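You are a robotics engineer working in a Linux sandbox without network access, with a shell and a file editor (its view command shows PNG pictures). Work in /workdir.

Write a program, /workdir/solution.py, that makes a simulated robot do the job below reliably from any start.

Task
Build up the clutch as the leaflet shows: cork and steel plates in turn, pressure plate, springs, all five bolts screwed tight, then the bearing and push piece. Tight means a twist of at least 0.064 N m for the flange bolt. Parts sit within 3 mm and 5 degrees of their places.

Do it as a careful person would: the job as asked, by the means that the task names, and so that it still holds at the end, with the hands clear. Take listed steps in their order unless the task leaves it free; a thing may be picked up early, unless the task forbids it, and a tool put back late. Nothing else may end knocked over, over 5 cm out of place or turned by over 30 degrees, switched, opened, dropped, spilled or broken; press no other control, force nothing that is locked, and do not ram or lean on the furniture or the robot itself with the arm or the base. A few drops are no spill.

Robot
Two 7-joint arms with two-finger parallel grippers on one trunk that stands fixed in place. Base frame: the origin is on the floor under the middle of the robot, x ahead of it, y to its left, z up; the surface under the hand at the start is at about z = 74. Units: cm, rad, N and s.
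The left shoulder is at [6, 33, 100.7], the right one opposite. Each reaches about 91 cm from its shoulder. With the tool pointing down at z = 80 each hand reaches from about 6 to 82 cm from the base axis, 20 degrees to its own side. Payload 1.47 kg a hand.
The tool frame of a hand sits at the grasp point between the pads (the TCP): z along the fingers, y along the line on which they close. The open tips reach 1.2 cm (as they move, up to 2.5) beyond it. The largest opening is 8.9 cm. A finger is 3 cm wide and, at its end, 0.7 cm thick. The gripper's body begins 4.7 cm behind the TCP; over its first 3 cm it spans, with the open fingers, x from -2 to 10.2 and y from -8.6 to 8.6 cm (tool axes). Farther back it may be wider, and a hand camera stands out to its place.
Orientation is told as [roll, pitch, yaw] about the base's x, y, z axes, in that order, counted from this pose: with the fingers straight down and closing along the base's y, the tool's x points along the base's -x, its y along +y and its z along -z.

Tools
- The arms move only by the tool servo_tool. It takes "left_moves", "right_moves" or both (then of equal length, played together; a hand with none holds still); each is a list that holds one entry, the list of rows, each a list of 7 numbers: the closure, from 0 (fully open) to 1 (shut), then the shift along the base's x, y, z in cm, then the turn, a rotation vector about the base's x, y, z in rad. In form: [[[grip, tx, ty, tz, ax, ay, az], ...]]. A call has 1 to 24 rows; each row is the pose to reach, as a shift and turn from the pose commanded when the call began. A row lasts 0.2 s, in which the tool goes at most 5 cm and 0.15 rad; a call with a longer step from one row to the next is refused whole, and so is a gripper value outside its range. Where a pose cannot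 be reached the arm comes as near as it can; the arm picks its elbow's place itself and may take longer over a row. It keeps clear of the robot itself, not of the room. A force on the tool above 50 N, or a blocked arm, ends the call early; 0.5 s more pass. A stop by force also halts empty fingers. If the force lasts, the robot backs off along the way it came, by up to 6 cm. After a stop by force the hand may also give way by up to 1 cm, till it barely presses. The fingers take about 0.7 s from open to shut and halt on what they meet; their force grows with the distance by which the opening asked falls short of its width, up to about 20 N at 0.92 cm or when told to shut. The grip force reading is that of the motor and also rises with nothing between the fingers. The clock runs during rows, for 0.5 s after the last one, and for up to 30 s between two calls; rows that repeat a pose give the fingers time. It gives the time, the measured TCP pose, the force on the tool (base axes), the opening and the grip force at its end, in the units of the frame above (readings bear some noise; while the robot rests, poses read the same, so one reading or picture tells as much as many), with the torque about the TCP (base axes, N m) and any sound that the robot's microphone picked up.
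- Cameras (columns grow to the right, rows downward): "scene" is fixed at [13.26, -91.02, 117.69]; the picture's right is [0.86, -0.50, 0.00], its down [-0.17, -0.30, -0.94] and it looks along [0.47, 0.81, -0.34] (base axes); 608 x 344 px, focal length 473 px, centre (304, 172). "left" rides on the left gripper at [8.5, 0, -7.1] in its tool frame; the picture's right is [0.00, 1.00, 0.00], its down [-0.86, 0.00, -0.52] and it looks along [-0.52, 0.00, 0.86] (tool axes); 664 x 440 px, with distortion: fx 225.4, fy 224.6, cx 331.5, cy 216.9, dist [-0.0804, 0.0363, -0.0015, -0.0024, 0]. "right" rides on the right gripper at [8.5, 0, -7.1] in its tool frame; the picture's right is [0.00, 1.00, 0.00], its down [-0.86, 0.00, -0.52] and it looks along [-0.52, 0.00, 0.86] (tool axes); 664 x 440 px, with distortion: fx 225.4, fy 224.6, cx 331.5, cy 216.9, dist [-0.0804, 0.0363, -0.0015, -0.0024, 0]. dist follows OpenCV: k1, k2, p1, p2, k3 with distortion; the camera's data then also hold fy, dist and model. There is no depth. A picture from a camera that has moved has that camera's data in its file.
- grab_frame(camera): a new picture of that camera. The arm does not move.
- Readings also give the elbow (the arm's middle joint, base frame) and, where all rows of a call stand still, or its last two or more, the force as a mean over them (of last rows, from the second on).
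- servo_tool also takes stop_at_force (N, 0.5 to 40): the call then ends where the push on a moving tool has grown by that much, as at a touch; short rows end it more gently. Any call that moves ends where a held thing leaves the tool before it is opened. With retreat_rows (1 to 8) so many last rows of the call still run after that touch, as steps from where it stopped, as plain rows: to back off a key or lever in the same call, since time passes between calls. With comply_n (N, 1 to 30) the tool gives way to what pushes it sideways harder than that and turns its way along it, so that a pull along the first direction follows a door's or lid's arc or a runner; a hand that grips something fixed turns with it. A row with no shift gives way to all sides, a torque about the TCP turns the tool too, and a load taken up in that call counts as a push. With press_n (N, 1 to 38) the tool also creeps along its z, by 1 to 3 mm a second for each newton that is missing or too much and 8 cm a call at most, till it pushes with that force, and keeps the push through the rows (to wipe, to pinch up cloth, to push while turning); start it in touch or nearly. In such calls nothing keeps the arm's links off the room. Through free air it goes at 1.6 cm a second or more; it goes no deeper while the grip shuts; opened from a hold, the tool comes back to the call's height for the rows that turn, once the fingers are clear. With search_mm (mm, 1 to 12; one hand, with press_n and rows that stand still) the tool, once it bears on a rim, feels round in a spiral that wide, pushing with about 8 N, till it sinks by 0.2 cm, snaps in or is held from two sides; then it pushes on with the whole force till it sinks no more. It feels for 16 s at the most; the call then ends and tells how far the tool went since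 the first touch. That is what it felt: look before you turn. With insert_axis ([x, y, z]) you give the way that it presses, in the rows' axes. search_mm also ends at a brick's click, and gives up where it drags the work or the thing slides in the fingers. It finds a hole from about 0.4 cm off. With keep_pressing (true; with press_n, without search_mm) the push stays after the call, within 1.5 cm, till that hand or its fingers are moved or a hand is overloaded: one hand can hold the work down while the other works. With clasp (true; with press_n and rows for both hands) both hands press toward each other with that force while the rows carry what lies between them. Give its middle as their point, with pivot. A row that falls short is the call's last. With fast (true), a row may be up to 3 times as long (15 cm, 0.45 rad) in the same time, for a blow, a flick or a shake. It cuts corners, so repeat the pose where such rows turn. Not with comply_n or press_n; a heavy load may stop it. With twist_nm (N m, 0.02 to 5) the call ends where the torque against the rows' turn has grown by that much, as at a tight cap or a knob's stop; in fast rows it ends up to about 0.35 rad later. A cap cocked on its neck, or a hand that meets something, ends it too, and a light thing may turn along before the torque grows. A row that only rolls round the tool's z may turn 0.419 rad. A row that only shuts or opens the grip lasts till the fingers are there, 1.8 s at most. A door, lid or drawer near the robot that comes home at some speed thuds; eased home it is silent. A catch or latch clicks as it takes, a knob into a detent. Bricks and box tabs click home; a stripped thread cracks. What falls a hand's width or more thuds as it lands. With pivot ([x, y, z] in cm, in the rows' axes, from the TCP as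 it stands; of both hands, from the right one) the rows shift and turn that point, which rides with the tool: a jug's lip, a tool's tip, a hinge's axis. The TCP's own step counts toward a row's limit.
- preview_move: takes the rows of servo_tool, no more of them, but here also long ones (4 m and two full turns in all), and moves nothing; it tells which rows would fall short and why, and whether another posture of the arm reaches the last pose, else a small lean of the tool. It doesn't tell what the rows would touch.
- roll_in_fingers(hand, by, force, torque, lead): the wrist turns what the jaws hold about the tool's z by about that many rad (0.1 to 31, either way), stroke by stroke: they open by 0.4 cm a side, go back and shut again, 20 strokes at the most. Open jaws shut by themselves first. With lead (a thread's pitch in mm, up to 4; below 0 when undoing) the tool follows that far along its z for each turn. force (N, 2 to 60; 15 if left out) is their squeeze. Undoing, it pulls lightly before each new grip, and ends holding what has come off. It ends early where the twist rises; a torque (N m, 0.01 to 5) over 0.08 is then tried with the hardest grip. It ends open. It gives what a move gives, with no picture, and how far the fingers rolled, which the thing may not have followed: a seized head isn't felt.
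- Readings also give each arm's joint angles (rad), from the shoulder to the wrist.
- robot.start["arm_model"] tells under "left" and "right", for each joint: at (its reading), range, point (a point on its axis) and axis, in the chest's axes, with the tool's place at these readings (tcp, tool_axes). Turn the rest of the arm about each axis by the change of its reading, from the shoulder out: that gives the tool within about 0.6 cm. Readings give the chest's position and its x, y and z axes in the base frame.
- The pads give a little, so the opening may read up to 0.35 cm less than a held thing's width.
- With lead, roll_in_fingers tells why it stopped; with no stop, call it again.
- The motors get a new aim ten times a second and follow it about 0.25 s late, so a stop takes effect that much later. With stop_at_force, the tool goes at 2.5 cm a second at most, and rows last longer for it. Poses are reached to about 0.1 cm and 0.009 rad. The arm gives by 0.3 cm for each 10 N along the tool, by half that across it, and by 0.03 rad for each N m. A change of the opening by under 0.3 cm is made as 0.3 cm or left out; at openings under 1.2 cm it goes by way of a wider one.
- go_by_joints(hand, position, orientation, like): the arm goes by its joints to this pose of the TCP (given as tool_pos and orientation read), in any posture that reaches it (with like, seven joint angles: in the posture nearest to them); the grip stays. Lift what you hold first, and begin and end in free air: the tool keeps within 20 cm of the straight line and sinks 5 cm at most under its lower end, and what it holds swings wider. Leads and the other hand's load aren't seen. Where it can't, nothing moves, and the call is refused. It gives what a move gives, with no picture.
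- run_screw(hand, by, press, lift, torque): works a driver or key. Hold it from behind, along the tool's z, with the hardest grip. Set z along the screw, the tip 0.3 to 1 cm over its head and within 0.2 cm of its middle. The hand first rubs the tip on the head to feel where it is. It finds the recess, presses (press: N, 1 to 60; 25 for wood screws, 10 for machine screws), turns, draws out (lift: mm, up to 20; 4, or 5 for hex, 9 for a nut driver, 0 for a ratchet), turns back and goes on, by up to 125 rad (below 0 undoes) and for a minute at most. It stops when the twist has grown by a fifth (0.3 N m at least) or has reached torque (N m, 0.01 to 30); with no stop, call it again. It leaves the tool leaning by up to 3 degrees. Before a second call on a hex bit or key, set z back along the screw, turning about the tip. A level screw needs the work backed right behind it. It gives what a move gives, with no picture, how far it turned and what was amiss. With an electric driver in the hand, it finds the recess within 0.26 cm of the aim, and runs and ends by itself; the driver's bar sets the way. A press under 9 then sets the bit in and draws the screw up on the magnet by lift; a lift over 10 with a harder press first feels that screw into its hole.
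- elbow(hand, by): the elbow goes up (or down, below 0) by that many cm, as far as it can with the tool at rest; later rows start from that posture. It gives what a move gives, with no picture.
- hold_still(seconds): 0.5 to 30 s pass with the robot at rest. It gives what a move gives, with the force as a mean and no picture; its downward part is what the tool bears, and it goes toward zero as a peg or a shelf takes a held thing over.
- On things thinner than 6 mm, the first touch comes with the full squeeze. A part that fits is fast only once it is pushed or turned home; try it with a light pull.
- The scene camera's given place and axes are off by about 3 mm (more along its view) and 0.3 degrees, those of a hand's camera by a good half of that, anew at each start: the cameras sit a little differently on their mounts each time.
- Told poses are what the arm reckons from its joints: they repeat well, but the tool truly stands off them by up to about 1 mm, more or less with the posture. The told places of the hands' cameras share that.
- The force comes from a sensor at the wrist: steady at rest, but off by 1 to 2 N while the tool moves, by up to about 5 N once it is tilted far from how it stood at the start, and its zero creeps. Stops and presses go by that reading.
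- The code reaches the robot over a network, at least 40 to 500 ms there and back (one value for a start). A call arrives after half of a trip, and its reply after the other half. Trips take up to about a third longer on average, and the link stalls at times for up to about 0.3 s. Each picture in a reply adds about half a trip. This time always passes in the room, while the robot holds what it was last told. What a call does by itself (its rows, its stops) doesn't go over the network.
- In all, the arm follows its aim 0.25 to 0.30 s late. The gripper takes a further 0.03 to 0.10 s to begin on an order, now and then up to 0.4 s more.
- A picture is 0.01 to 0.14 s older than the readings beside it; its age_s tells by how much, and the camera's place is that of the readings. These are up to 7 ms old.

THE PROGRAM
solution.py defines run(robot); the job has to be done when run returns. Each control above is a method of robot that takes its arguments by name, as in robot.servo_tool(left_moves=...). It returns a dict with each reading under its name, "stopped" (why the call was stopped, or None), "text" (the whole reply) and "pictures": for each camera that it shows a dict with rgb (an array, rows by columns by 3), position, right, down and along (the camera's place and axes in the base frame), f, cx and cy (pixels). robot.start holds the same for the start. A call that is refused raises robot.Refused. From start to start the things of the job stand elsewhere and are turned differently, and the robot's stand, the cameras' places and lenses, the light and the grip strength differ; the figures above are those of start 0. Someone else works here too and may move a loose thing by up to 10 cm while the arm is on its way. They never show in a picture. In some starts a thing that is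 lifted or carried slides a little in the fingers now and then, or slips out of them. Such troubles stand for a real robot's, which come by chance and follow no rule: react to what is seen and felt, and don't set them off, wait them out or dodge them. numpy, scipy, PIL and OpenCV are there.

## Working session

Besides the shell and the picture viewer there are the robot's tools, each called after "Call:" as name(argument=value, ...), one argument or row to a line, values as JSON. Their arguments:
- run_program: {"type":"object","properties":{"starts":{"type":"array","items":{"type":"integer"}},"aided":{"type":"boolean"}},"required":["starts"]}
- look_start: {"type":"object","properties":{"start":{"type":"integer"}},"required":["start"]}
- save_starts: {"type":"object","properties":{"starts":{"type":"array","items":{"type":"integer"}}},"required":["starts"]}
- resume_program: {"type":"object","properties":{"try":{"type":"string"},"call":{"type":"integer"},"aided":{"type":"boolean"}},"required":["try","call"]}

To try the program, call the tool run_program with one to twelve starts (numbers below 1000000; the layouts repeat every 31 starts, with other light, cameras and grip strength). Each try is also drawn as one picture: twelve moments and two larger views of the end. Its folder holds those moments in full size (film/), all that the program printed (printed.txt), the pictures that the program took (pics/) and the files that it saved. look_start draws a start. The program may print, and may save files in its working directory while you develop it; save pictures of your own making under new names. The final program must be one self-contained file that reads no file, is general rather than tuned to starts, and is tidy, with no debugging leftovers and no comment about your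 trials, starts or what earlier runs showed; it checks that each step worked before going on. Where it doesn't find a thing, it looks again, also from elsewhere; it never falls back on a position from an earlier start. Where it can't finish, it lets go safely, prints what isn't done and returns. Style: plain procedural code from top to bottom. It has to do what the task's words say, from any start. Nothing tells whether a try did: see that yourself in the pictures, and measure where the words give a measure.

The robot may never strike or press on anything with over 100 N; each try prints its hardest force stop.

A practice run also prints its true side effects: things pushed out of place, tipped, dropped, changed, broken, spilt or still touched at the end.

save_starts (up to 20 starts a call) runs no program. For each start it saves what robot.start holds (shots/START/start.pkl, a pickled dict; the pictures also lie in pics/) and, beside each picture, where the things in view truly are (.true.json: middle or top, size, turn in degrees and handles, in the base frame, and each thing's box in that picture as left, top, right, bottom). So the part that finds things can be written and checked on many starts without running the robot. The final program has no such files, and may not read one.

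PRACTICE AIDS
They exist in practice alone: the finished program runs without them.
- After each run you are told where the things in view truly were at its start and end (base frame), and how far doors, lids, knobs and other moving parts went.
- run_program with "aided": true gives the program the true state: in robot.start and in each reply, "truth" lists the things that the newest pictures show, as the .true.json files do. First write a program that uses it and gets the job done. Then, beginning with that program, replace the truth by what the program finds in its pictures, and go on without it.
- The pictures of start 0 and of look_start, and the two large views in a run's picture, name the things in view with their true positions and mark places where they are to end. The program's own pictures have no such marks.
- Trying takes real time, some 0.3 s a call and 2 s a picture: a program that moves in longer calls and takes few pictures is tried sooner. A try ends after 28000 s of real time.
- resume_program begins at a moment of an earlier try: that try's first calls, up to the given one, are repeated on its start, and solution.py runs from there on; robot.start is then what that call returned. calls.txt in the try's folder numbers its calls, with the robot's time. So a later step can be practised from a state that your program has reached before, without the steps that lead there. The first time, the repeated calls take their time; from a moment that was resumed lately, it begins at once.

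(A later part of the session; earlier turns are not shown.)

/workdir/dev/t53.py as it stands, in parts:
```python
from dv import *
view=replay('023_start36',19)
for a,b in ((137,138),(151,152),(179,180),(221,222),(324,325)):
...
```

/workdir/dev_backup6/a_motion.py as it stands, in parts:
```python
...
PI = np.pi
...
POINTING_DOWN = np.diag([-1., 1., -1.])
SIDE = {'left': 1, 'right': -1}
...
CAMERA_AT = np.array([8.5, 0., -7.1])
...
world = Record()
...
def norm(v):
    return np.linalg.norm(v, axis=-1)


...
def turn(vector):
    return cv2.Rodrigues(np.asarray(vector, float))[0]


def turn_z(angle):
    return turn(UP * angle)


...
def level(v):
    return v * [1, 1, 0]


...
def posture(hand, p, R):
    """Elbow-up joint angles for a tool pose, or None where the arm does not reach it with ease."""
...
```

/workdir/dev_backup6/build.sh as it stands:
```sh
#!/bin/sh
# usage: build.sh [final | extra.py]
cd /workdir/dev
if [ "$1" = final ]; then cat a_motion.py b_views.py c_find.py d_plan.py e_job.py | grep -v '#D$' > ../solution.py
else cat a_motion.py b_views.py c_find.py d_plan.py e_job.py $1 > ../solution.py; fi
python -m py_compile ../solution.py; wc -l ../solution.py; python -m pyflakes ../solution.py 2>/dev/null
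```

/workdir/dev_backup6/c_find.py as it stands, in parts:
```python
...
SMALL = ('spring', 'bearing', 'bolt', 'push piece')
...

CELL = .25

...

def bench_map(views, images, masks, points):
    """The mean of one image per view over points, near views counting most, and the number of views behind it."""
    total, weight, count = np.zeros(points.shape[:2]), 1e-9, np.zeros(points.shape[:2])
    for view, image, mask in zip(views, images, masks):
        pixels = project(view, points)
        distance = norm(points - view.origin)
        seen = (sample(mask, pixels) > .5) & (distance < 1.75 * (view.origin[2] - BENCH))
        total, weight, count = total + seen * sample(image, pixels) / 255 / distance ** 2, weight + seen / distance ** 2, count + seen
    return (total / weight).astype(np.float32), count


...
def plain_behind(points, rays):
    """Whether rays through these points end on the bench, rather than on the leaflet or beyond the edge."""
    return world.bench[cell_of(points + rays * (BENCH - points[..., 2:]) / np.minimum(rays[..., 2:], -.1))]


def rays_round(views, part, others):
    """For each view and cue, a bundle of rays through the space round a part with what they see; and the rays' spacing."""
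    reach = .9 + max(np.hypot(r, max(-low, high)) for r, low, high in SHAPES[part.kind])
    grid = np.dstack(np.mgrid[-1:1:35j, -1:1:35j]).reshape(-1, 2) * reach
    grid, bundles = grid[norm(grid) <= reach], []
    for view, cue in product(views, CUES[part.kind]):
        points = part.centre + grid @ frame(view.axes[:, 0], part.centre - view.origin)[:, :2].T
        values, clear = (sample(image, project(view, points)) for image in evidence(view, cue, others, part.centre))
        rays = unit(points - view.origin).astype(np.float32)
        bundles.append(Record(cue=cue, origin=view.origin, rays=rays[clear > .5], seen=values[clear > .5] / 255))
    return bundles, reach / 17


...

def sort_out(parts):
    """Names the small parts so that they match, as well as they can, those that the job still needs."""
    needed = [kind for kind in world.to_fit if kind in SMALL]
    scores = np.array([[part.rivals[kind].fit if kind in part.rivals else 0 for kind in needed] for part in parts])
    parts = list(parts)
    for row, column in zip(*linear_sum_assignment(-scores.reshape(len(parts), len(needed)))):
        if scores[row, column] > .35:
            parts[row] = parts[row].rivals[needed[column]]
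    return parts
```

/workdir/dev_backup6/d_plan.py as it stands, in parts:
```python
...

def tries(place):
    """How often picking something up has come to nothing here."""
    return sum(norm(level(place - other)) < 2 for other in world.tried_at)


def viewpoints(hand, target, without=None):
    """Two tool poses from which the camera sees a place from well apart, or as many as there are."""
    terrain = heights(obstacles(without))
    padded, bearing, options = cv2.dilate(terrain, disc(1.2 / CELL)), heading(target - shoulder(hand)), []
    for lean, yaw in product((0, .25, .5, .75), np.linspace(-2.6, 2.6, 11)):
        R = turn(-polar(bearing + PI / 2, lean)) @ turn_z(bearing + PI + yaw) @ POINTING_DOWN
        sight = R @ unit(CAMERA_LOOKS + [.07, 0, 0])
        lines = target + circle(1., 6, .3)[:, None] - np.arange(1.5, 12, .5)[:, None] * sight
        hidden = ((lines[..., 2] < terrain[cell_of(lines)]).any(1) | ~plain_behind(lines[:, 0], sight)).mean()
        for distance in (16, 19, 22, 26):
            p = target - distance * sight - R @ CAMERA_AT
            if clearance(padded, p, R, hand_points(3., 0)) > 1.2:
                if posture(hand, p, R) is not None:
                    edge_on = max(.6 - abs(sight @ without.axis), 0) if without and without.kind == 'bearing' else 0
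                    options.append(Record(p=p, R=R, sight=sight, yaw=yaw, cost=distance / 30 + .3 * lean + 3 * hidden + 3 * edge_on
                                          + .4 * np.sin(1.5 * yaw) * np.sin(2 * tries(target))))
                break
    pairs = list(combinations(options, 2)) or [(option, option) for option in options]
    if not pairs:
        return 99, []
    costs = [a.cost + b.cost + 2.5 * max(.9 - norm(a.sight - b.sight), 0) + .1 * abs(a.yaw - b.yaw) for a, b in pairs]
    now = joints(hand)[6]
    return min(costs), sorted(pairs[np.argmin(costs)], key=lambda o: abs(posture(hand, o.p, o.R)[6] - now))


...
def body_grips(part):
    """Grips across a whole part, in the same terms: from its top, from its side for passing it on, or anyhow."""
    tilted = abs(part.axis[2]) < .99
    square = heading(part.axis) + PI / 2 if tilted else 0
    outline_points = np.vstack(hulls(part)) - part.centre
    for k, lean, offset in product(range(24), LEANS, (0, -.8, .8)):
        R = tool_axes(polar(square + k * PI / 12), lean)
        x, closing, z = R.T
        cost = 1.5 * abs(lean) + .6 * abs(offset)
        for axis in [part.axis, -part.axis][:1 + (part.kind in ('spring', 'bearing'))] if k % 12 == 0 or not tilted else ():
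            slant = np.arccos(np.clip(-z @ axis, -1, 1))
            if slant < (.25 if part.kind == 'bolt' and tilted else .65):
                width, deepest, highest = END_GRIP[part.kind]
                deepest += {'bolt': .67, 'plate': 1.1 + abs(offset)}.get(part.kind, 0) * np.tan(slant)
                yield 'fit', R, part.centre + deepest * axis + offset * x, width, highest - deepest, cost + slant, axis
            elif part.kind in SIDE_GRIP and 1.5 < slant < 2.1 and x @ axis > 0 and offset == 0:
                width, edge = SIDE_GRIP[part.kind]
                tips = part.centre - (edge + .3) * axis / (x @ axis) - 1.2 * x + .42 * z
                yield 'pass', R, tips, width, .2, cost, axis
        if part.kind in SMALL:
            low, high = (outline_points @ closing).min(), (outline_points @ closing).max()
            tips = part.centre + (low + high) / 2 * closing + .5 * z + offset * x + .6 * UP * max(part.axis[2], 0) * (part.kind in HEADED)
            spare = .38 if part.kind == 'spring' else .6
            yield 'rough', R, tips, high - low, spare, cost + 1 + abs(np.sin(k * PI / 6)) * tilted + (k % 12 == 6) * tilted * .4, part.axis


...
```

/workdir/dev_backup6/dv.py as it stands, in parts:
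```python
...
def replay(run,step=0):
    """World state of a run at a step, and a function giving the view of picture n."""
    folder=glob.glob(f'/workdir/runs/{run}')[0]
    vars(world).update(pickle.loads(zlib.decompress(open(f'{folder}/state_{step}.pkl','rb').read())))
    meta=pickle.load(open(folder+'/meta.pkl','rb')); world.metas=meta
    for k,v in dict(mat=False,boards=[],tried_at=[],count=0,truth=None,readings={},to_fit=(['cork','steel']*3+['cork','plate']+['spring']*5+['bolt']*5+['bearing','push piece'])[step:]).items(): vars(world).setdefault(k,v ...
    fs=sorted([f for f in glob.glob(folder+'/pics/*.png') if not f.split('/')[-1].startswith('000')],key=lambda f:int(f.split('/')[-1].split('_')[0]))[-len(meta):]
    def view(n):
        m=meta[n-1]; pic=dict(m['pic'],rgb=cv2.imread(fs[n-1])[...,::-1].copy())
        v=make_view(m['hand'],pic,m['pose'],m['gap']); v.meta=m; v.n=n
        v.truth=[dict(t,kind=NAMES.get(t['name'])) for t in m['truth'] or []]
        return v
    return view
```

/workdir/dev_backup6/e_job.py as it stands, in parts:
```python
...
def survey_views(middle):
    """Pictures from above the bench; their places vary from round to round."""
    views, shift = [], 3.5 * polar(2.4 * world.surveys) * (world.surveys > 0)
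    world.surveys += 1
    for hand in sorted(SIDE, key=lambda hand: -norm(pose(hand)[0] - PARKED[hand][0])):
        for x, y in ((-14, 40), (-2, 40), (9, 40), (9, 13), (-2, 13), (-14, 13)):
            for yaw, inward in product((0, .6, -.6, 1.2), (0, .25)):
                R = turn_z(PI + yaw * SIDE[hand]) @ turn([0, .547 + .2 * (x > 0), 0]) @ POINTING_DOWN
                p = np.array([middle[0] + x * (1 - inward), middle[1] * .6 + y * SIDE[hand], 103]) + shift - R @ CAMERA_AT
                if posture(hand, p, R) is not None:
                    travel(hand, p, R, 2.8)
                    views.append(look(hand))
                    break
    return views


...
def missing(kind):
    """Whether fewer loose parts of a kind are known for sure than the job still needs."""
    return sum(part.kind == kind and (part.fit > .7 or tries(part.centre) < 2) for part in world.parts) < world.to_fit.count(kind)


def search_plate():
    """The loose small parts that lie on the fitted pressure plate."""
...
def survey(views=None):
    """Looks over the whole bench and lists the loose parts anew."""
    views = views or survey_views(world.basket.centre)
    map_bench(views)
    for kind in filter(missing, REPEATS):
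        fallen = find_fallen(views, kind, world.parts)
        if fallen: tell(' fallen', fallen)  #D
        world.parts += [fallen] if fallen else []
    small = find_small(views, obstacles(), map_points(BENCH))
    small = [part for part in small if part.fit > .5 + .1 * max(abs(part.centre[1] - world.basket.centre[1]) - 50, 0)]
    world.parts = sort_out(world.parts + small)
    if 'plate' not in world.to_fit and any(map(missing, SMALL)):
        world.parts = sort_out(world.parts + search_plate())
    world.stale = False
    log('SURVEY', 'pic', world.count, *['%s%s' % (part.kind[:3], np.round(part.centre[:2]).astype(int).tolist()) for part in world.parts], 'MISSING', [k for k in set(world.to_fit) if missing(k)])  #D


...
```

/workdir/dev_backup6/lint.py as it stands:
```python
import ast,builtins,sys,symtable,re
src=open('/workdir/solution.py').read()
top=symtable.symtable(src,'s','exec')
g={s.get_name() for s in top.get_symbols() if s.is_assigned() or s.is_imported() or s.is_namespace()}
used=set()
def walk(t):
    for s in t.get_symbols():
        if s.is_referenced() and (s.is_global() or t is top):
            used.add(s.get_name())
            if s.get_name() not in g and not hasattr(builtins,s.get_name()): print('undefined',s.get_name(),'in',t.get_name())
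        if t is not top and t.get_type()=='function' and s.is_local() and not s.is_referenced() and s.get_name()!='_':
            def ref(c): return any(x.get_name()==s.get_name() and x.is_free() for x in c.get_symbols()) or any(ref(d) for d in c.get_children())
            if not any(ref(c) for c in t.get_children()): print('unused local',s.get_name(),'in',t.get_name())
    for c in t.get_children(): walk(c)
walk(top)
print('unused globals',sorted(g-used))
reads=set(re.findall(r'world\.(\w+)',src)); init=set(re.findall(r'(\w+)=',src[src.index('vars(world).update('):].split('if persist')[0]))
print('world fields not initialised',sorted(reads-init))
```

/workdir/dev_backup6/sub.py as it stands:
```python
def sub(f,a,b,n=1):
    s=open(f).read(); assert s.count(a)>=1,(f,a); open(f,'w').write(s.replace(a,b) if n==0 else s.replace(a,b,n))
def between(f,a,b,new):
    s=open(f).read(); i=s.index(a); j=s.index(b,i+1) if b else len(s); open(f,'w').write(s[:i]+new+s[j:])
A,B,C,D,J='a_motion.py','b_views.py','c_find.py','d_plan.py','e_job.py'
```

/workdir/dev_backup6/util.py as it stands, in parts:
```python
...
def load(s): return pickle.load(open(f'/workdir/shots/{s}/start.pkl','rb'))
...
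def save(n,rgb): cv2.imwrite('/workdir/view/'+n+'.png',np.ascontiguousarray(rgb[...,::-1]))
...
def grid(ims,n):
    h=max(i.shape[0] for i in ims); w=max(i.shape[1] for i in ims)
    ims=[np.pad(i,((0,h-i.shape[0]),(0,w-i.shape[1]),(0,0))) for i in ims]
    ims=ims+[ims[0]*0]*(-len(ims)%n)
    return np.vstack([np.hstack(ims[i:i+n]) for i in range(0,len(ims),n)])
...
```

View /workdir/view/a.png

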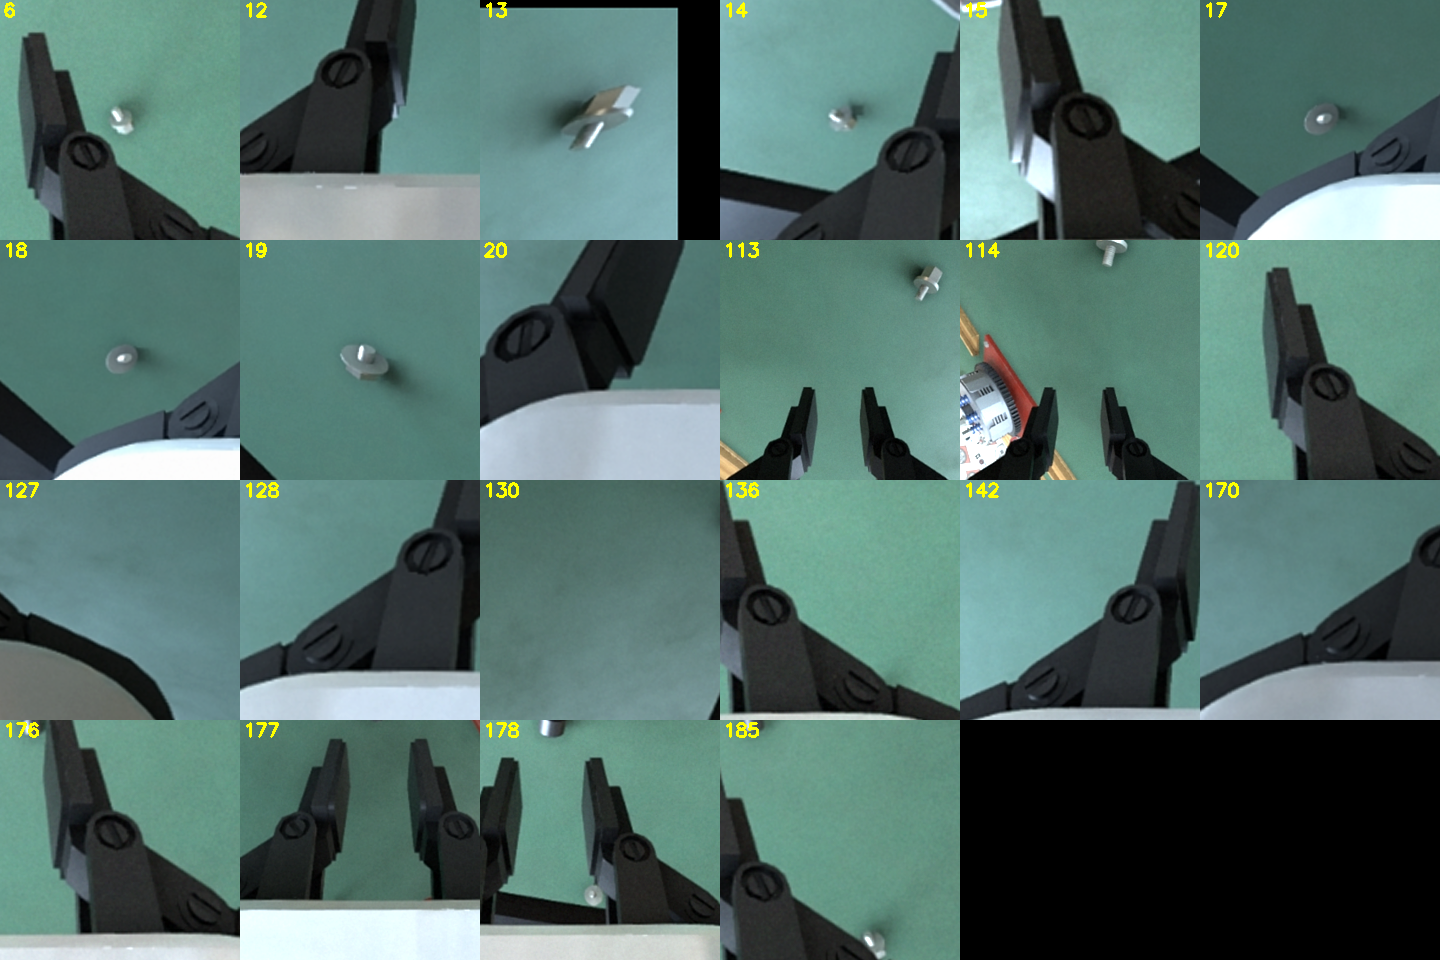

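```bash
cd /workdir/dev; export OMP_NUM_THREADS=1; cat > t54.py <<'E'
from dv import *
I=[]
for run,a,b in (('023_start43',129,140),('023_start36',153,164)):
    view=replay(run,17); V=[view(n) for n in range(a,b+1)]
    P=np.dstack([*np.mgrid[10:104:.25,-80:80:.25],np.full((376,640),74.)])
    im=np.dstack([bench_map(V,[v.rgb[...,k].copy() for v in V],[v.free for v in V],P)[0] for k in range(3)])
    cnt=bench_map(V,[v.free for v in V],[v.free for v in V],P)[1]
    im=np.uint8(np.clip(im*255*1.5,0,255)); c=np.uint8(np.dstack([(cnt==0)*255+(cnt==1)*255,np.minimum(cnt,6)*40+(cnt==1)*150,np.minimum(cnt,6)*40]))
    for x in (20,30,40,90): im[int((x-10)*4),::4]=255; c[int((x-10)*4),::4]=255
    I+=[im[::-1,::-1].copy(),c[::-1,::-1].copy()]; print(world.basket.centre)
save('a',grid(I,2))
E
python t54.py
```

```text
[ 56.55 -15.07  74.  ]
[61.44  4.99 74.  ]
```

View /workdir/view/a.png

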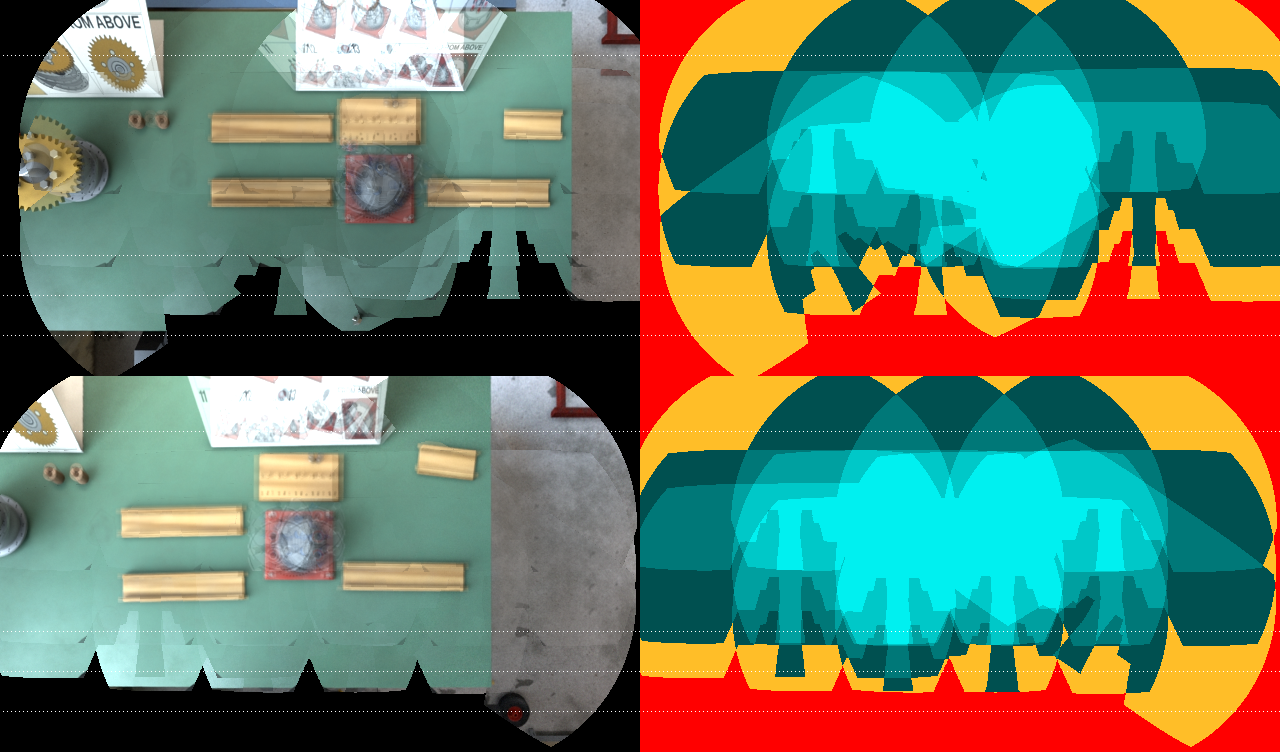

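```bash
cd /workdir/dev; export OMP_NUM_THREADS=1; cat bench.py; cat sv.py; cp c_find.py /tmp/c_old.py; (time python bench.py '023*' 3) 2>&1 | tail -40 | cut -c1-200
```

```text
"""bench.py PATTERN [per-run] : survey benchmark"""
from sv import *
import sys, multiprocessing as mp
quiet(); cv2.setNumThreads(1)
def one(x):
    r,s,g=x; V,T=load_survey(r,s,g); t0=time.time(); survey(V); dt=time.time()-t0
    P=[p for p in world.parts if p.kind in SMALL]; out=[]; used=set()
    T=[t for t in T if not (norm(level(np.array(t['centre'])-world.basket.centre))<3.2 and t['centre'][2]>80)]
    for t in T:
        d=[norm(p.centre-t['centre']) for p in P]+[9]; k=int(np.argmin(d))
        if d[k]>1.3: out.append('MISS %s%s'%(t['kind'][:3],t['centre'])); continue
        p=P[k]; used.add(k); tilt=np.degrees(np.arccos(p.axis[2])); tt=t['tilt'] if p.kind in HEADED else min(t['tilt'],180-t['tilt'])
        if p.kind!=t['kind']: out.append('KIND %s%s'%(t['kind'][:3],t['centre']))
        elif p.kind=='bearing' or d[k]>.5 or abs(tilt-tt)>20 or p.fit<.55: out.append('%s e%.2f t%d/%d f%.2f'%(p.kind[:3],d[k],tilt,tt,p.fit))
    for kind in SMALL:
        Q=sorted([p for p in P if p.kind==kind],key=lambda p:-p.fit); n=world.to_fit.count(kind)
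        out+=['XTRA %s%s %.2f'%(kind[:3],(p.centre-level(world.basket.centre)).round(0).astype(int).tolist(),p.fit) for p in Q[n:]]
        out+=['low %s%s %.2f'%(kind[:3],(p.centre-level(world.basket.centre)).round(0).astype(int).tolist(),p.fit) for p in Q[:n] if p.fit<.55]
        if len(Q)<n: out.append('SHORT %s'%kind)
    return '%s/%d/%d %.0fs '%(r[1:3]+r[9:].rjust(3,'_'),s,g[0],dt)+' | '.join(out).replace(', ',' ')
if __name__=='__main__':
    S=surveys(sys.argv[1]); per=int(sys.argv[2]) if len(sys.argv)>2 else 99; X=[]
    for r in sorted({x[0] for x in S}):
        L=[x for x in S if x[0]==r]; X+=[L[k] for k in sorted(set(np.linspace(0,len(L)-1,min(per,len(L))).round().astype(int)))]
    with mp.Pool(2) as pool:
        for line in pool.imap(one,X): print(line,flush=True)
from dv import *
import re
def surveys(pattern):
    out=[]
    for folder in sorted(glob.glob(f'/workdir/runs/{pattern}')):
        run=folder.split('/')[-1]; meta=pickle.load(open(folder+'/meta.pkl','rb'))
        steps=[(float(l.split()[0]),int(l.split()[3])) for l in open(folder+'/log.txt') if '== STEP' in l]
        groups=[]
        for n,m in enumerate(meta,1):
            if m['name']=='survey_views':
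                if groups and groups[-1][-1]==n-1 and len(groups[-1])<12: groups[-1].append(n)
                else: groups.append([n])
        for g in groups:
            t=meta[g[0]-1]['time']; step=max([s for a,s in steps if a<=t+.5],default=0)
            if len(g)>5: out.append((run,step,g))
    return out
def load_survey(run,step,g):
    for k in ('mat','boards','to_fit'): vars(world).pop(k,None)
    view=replay(run,step); V=[view(n) for n in g]; T=[]
    world.to_fit=(['cork','steel']*3+['cork','plate']+['spring']*5+['bolt']*5+['bearing','push piece'])[step:]
    for v in V:
        for t in v.truth:
            if t['kind'] in SMALL and all(norm(np.array(t['centre'])-u['centre'])>.5 for u in T): T.append(t)
    return V,T
if __name__=='__main__':
    S=surveys('021*'); print(len(S)); print([(r[9:],s,g[0]) for r,s,g in S])
23_32/0/1 11s bea e0.15 t44/42 f0.85 | XTRA bol[16 13 75] 0.64 | XTRA pus[25 20 75] 0.56
23_32/17/186 8s bea e0.05 t0/0 f0.70 | KIND pus[76.9 -19.0 75.4]
23_32/19/313 7s 
23_33/0/1 10s bea e0.14 t0/0 f0.80
23_33/14/106 6s bea e0.15 t0/0 f0.90
23_33/19/169 6s 
23_36/0/1 11s bea e0.15 t0/0 f0.89 | XTRA pus[25 -18 75] 0.51
23_36/19/209 5s 
23_36/19/310 7s 
23_37/0/1 10s bea e0.20 t0/0 f0.87
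23_37/3/45 8s bea e0.20 t0/0 f0.83
23_37/10/103 7s bea e0.15 t0/0 f0.90
23_39/0/1 12s bea e0.09 t0/0 f0.89 | XTRA bol[15 -21 76] 0.59 | XTRA pus[24 9 76] 0.65
23_39/8/66 8s bea e0.13 t0/0 f0.89
23_39/13/111 7s bea e0.13 t0/0 f0.90
23_40/0/1 10s bea e0.13 t0/0 f0.81
23_40/7/52 8s bea e0.11 t0/0 f0.86
23_40/8/67 10s bea e0.13 t0/0 f0.87
23_42/0/1 12s bea e0.06 t6/14 f0.91
23_42/8/54 9s bea e0.08 t0/0 f0.88
23_42/12/93 9s bea e0.12 t0/0 f0.87
23_43/0/1 12s bea e0.12 t62/64 f0.90 | bol e0.51 t108/108 f0.52 | low bol[-23 8 75] 0.52
23_43/17/131 9s bea e0.11 t62/64 f0.87 | KIND pus[77.0 -19.0 75.4] | MISS bol[24.9 -9.7 74.9] | low pus[-29 -20 76] 0.53
23_43/17/180 8s bea e0.11 t62/64 f0.91 | bol e0.39 t106/108 f0.52 | low bol[-32 5 75] 0.52
23_45/0/1 12s bea e0.11 t0/0 f0.86 | XTRA pus[7 -22 76] 0.57
23_45/7/50 7s bea e0.15 t0/0 f0.82
23_45/8/65 10s bea e0.11 t0/0 f0.88
23_48/0/1 13s bea e0.07 t0/0 f0.72
23_48/8/54 8s bea e0.06 t0/0 f0.89
23_52/0/1 12s bea e0.22 t5/13 f0.66 | XTRA bol[15 -21 76] 0.54
23_52/8/65 8s bea e0.14 t0/0 f0.88
23_52/18/141 8s bea e0.19 t0/0 f0.88
23_61/0/1 12s bea e0.14 t0/0 f0.84 | XTRA bol[15 -21 76] 0.59
23_61/7/93 8s bea e0.11 t0/0 f0.81 | XTRA pus[15 -21 76] 0.62
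23_61/11/182 7s bea e0.16 t0/0 f0.84

real	2m46.822s
user	5m24.362s
sys	0m1.250s
```

```bash
cd /workdir/dev; export OMP_NUM_THREADS=1; grep -n "24\b\|76 /\|, 76\|-76" c_find.py d_plan.py e_job.py dv.py | cut -c1-150; grep -n "tried_at" *.py | grep -v x_resume | cut -c1-160; sed -n 20,60p c_find.py
```

```text
c_find.py:42:        rims = np.stack([circle(r, 24, z) for r in (BORE[part.kind] - grow, outer + grow) for z in (low, high)], 1)
c_find.py:76:    return np.dstack([*np.mgrid[24:100:CELL, -76:72:CELL], np.full((int(76 / CELL), int(148 / CELL)), z)])
c_find.py:80:    index = np.round((points[..., :2] - [24, -76]) / CELL).astype(int)
c_find.py:81:    return index[..., 0].clip(0, int(76 / CELL) - 1), index[..., 1].clip(0, int(148 / CELL) - 1)
c_find.py:314:    spokes = x[..., None, :] * circle(1, 24)[:, :1] + np.cross(axes, x)[..., None, :] * circle(1, 24)[:, 1:2]
c_find.py:353:        cells = (piece[:, 1::-1] - [-76, 24]) / CELL - low[::-1]
c_find.py:400:    world.ground = np.where(strange, BENCH + np.minimum(1 + 2.4 * CELL * depth, 24), ground).astype(np.float32)
d_plan.py:200:    for k, lean, offset in product(range(24), LEANS, (0, -.8, .8)):
d_plan.py:333:        if SIDE[hand] * grip.p[1] > -24 and norm(grip.p - 20 * grip.R[:, 2] - shoulder(hand)) < 73:
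d_plan.py:114:    return sum(norm(level(place - other)) < 2 for other in world.tried_at)
dv.py:12:    world.mat=False; world.racks=[]; world.parts=[]; world.tried_at=[]; world.count=0; world.truth=None; world.to_fit=['cork','steel']*3+['cork','plate
dv.py:47:    for k,v in dict(mat=False,boards=[],tried_at=[],count=0,truth=None,readings={},to_fit=(['cork','steel']*3+['cork','plate']+['spring']*5+['bolt']*5+
e_job.py:87:            world.tried_at.append(world.basket.centre)
e_job.py:226:        world.tried_at.append(part.centre)
e_job.py:234:            world.tried_at.pop()
e_job.py:618:        parts=[], fitted=[], failed_grips=[], tried_at=[], surveys=0, stale=True, placed=False,
p1.py:91:    return sum(norm(level(place - other)) < 2 for other in world.tried_at)
t37.py:10:    survey(V); world.failed_grips=[]; world.tried_at=[]
x_hang.py:38:        world.tried_at += [p.centre for p in world.parts if p.kind == kind and p is not part] * 3
REPEATS = {'cork': 8, 'steel': 12, 'plate': 5}
BORE = {'cork': 4.7, 'steel': 4.35}
WALL = {'cork': (4.73, 5.89), 'steel': (4.68, 5.8)}


def thing(kind, centre, axis=UP, yaw=0.):
    return Record(kind=kind, centre=np.array(centre, float), axis=unit(np.array(axis, float)), yaw=yaw, fit=1., rivals={})


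def attitude(part):
    """A thing's axes: x toward a tab, tooth or hole, z along its axis."""
    return turn_onto(UP, part.axis) @ turn_z(part.yaw)


def circle(radius, count, z=0.):
    return polar(np.arange(count) * 2 * PI / count, radius) + UP * z


def hulls(part, grow=0.):
    """Convex pieces that make up a thing, each as points."""
    if part.kind in RINGS:
        outer, low, high = SHAPES[part.kind][0]
        rims = np.stack([circle(r, 24, z) for r in (BORE[part.kind] - grow, outer + grow) for z in (low, high)], 1)
        pieces = np.concatenate([rims, np.roll(rims, 1, 0)], 1)
    else:
        pieces = np.array([np.r_[circle(r + grow, 20, low - grow), circle(r + grow, 20, high + grow)]
                           for r, low, high in SHAPES[part.kind]])
    return pieces @ attitude(part).T + part.centre


def painted(view, parts, grow=0.):
    mask = np.zeros(view.free.shape, np.uint8)
    for part in parts:
        for piece in hulls(part, grow):
            paint_hull(view, mask, piece)
    return mask


def fixtures():
    """The basket with all that is fitted to it."""
    basket = world.basket
```

```bash
cd /workdir/dev; export OMP_NUM_THREADS=1; cat > /tmp/e4.py <<'E'
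import sys; sys.path.insert(0,'/workdir/dev')
from sub import *
between(C, "CELL = .25", "def bench_map(", '''CELL, MAP_CORNER, MAP_CELLS = .25, np.array([19., -76.]), (324, 592)


def map_points(z):
    return np.dstack([MAP_CORNER + CELL * np.dstack(np.indices(MAP_CELLS)), np.full(MAP_CELLS, z)])


def cell_of(points):
    index = np.round((points[..., :2] - MAP_CORNER) / CELL).astype(int)
    return index[..., 0].clip(0, MAP_CELLS[0] - 1), index[..., 1].clip(0, MAP_CELLS[1] - 1)


''')
sub(C, "(piece[:, 1::-1] - [-76, 24]) / CELL", "(piece[:, 1::-1] - MAP_CORNER[::-1]) / CELL")
sub(C, """        bundles.append(Record(cue=cue, origin=view.origin, rays=rays[clear > .5], seen=values[clear > .5] / 255))""",
"""        telling = (clear > .5) & (plain_behind(points, rays) | (cue != 'metal'))
        bundles.append(Record(cue=cue, origin=view.origin, rays=rays[telling], seen=values[telling] / 255))""")
between(C, "def sort_out(parts):", None, '''def tries(place, kind=None):
    """How often picking something up, or a part of this kind, has come to nothing here."""
    return sum(norm(level(place - other)) < 2 and kind in (None, taken_for) for taken_for, other in world.tried_at)


def sort_out(parts, weed=False):
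    """Names the small parts to match those that the job still needs. Doubtful ones beyond these can be weeded out."""
    needed = [kind for kind in world.to_fit if kind in SMALL]
    scores = np.full((len(parts), len(needed)), -9.)
    for (row, part), (column, kind) in product(enumerate(parts), enumerate(needed)):
        if kind in part.rivals and part.rivals[kind].fit > .35:
            scores[row, column] = part.rivals[kind].fit - .08 * tries(part.centre, kind)
    named = {row: parts[row].rivals[needed[column]] for row, column in zip(*linear_sum_assignment(-scores)) if scores[row, column] > -9}
    return [named.get(row, part) for row, part in enumerate(parts)
            if row in named or not weed or part.kind not in SMALL or (part.fit > .66 and not tries(part.centre))]
''')
between(D, "def tries(place):", "def viewpoints(", "")
sub(J, "world.tried_at.append(world.basket.centre)", "world.tried_at.append(('basket', world.basket.centre))")
sub(J, "world.tried_at.append(part.centre)", "world.tried_at.append((part.kind, part.centre))")
sub(J, """    world.parts = sort_out(world.parts + small)
    if 'plate' not in world.to_fit and any(map(missing, SMALL)):
        world.parts = sort_out(world.parts + search_plate())
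""", """    world.parts = sort_out(world.parts + small, weed=True)
    if 'plate' not in world.to_fit and missing(world.to_fit[0]) and world.surveys % 3 == 0:
        world.parts = sort_out(world.parts + search_plate(), weed=True)
""")
sub(J, """        if part.kind in SMALL:
            points = (np.vstack""", """        if part.kind in SMALL and (part.fit > .7 or tries(part.centre) < 2):
            points = (np.vstack""")
between(J, "        for x, y in ((-14, 40), (-2, 40)", "                if posture(hand, p, R) is not None:", '''        for x, y, facing in ((-24, 36, -1.5), (-14, 40, 0), (-2, 40, 0), (9, 40, 0), (9, 13, 0), (-2, 13, 0), (-14, 13, 0), (-24, 14, -1.5)):
            for yaw, inward in product((0, .6, -.6, 1.2), (0, .25)):
                R = turn_z(PI + (facing + yaw) * SIDE[hand]) @ turn([0, .547 + .2 * (x > 0), 0]) @ POINTING_DOWN
                p = np.array([middle[0] + x * (1 - inward), middle[1] * .6 + y * SIDE[hand], 103]) + shift - R @ CAMERA_AT
''')
sub('dv.py', "    meta=pickle.load(open(folder+'/meta.pkl','rb')); world.metas=meta\n", """    meta=pickle.load(open(folder+'/meta.pkl','rb')); world.metas=meta
    for k,v in list(vars(world).items()):
        if isinstance(v,np.ndarray) and v.shape==(304,592): setattr(world,k,np.pad(v,((20,0),(0,0)),mode='edge'))
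    world.tried_at=[t if isinstance(t,tuple) else ('?',t) for t in getattr(world,'tried_at',[])]
""")
sub('sv.py',"len(groups[-1])<12","len(groups[-1])<(12 if run<'024' else 16)")
E
python /tmp/e4.py; ./build.sh; python lint.py | grep -v "unused local"; head -12 dv.py | cut -c1-200;  (time python bench.py '023*' 3) 2>&1 | tail -40 | cut -c1-200
```

```text
1952 ../solution.py
unused globals ['run']
world fields not initialised ['count', 'meta', 'results', 'truth']
from d1 import *
import time,os
for f in ('a_motion','b_views','c_find','d_plan','e_job'):
    try: exec(open(f'/workdir/dev/{f}.py').read())
    except FileNotFoundError: pass
np.set_printoptions(precision=2,suppress=True,linewidth=200)
def log(*a): print(*[np.round(x,2) if isinstance(x,(float,np.ndarray)) else x for x in a])
def setup(s,names=None):
    run=glob.glob(f'/workdir/runs/01[45]_start{s}')[0]
    st=load(s); world.start=st; world.arms=st['arm_model']; world.chest=np.array(st['chest position']); world.readings=dict(st)
    world.correction={h:np.zeros(6) for h in SIDE}; world.offset={h:np.zeros(3) for h in SIDE}; world.mat_colour={h:[-.32,-.12,80] for h in SIDE}
    world.mat=False; world.racks=[]; world.parts=[]; world.tried_at=[]; world.count=0; world.truth=None; world.to_fit=['cork','steel']*3+['cork','plate']+['spring']*5+['bolt']*5+['bearing','push piece
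23_32/0/1 11s bea e0.15 t44/42 f0.85
23_32/17/186 7s bea e0.05 t0/0 f0.70 | KIND pus[76.9 -19.0 75.4]
23_32/19/313 7s 
23_33/0/1 10s bea e0.14 t0/0 f0.80
23_33/14/106 6s bea e0.15 t0/0 f0.90
23_33/19/169 7s 
23_36/0/1 11s bea e0.15 t0/0 f0.89
23_36/19/209 5s 
23_36/19/310 5s 
23_37/0/1 10s bea e0.20 t0/0 f0.87
23_37/3/45 10s bea e0.20 t0/0 f0.83
23_37/10/103 7s bea e0.15 t0/0 f0.90
23_39/0/1 10s bea e0.09 t0/0 f0.89
23_39/8/66 6s bea e0.13 t0/0 f0.89
23_39/13/111 7s bea e0.13 t0/0 f0.90
23_40/0/1 12s bea e0.13 t0/0 f0.81
23_40/7/52 8s bea e0.11 t0/0 f0.86
23_40/8/67 8s bea e0.13 t0/0 f0.87
23_42/0/1 11s bea e0.06 t6/14 f0.91
23_42/8/54 9s bea e0.08 t0/0 f0.88
23_42/12/93 7s bea e0.12 t0/0 f0.87
23_43/0/1 11s bea e0.12 t62/64 f0.90 | MISS bol[33.1 -7.0 74.9] | SHORT bolt
23_43/17/131 6s bea e0.11 t62/64 f0.87 | KIND pus[77.0 -19.0 75.4] | MISS bol[24.9 -9.7 74.9] | low pus[-29 -20 76] 0.53
23_43/17/180 7s bea e0.11 t62/64 f0.91 | bol e0.36 t107/108 f0.51 | low bol[-32 5 75] 0.51
23_45/0/1 12s bea e0.11 t0/0 f0.86
23_45/7/50 7s bea e0.15 t0/0 f0.82
23_45/8/65 7s bea e0.11 t0/0 f0.88
23_48/0/1 11s bea e0.07 t0/0 f0.72
23_48/8/54 9s bea e0.06 t0/0 f0.89
23_52/0/1 11s bea e0.22 t5/13 f0.66
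23_52/8/65 8s bea e0.14 t0/0 f0.88
23_52/18/141 7s bea e0.19 t0/0 f0.88
23_61/0/1 12s bea e0.14 t0/0 f0.84
23_61/7/93 7s bea e0.11 t0/0 f0.81
23_61/11/182 8s bea e0.16 t0/0 f0.84

real	2m40.491s
user	5m7.109s
sys	0m1.684s
```

```bash
cd /workdir; ls; ls dev; wc -l dev/a_motion.py dev/b_views.py dev/c_find.py dev/d_plan.py dev/e_job.py solution.py; cat dev/build.sh; ls runs | tail -20
```

```text
__pycache__
dev
dev_backup1
dev_backup2
dev_backup3
dev_backup4
dev_backup5
dev_backup6
pics
runs
shots
solution.py
start0
view
a_motion.py
all_truth.txt
b_views.py
base.py
bench.py
build.sh
c_find.py
d1.py
d_plan.py
dv.py
e1.py
e2.py
e3.py
e4.py
e5.py
e6.py
e7.py
e_job.py
ev.py
flatcases.pkl
kin.py
lg.sh
lint.py
m1.py
mkresume.py
p1.py
p2.py
pics.py
show.py
st.py
sub.py
sv.py
t1.py
t10.py
t11.py
t12.py
t13.py
t14.py
t15.py
t16.py
t17.py
t18.py
t19.py
t2.py
t20.py
t21.py
t22.py
t23.py
t24.py
t25.py
t26.py
t27.py
t28.py
t29.py
t3.py
t30.py
t31.py
t32.py
t33.py
t34.py
t35.py
t36.py
t37.py
t38.py
t39.py
t4.py
t40.py
t41.py
t42.py
t43.py
t44.py
t45.py
t46.py
t47.py
t48.py
t49.py
t5.py
t50.py
t51.py
t52.py
t53.py
t54.py
t6.py
t7.py
t8.py
t9.py
util.py
v1.py
x_hang.py
x_probe.py
x_resume.py
z.py
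   229 dev/a_motion.py
    77 dev/b_views.py
   658 dev/c_find.py
   353 dev/d_plan.py
   635 dev/e_job.py
  1952 solution.py
  3904 total
#!/bin/sh
# usage: build.sh [final | extra.py]
cd /workdir/dev
if [ "$1" = final ]; then cat a_motion.py b_views.py c_find.py d_plan.py e_job.py | grep -v '#D$' > ../solution.py
else cat a_motion.py b_views.py c_find.py d_plan.py e_job.py $1 > ../solution.py; fi
python -m py_compile ../solution.py; wc -l ../solution.py; python -m pyflakes ../solution.py 2>/dev/null
022_start19
022_start20
022_start22
022_start25
022_start26
022_start27
022_start28
022_start29
023_start32
023_start33
023_start36
023_start37
023_start39
023_start40
023_start42
023_start43
023_start45
023_start48
023_start52
023_start61
```

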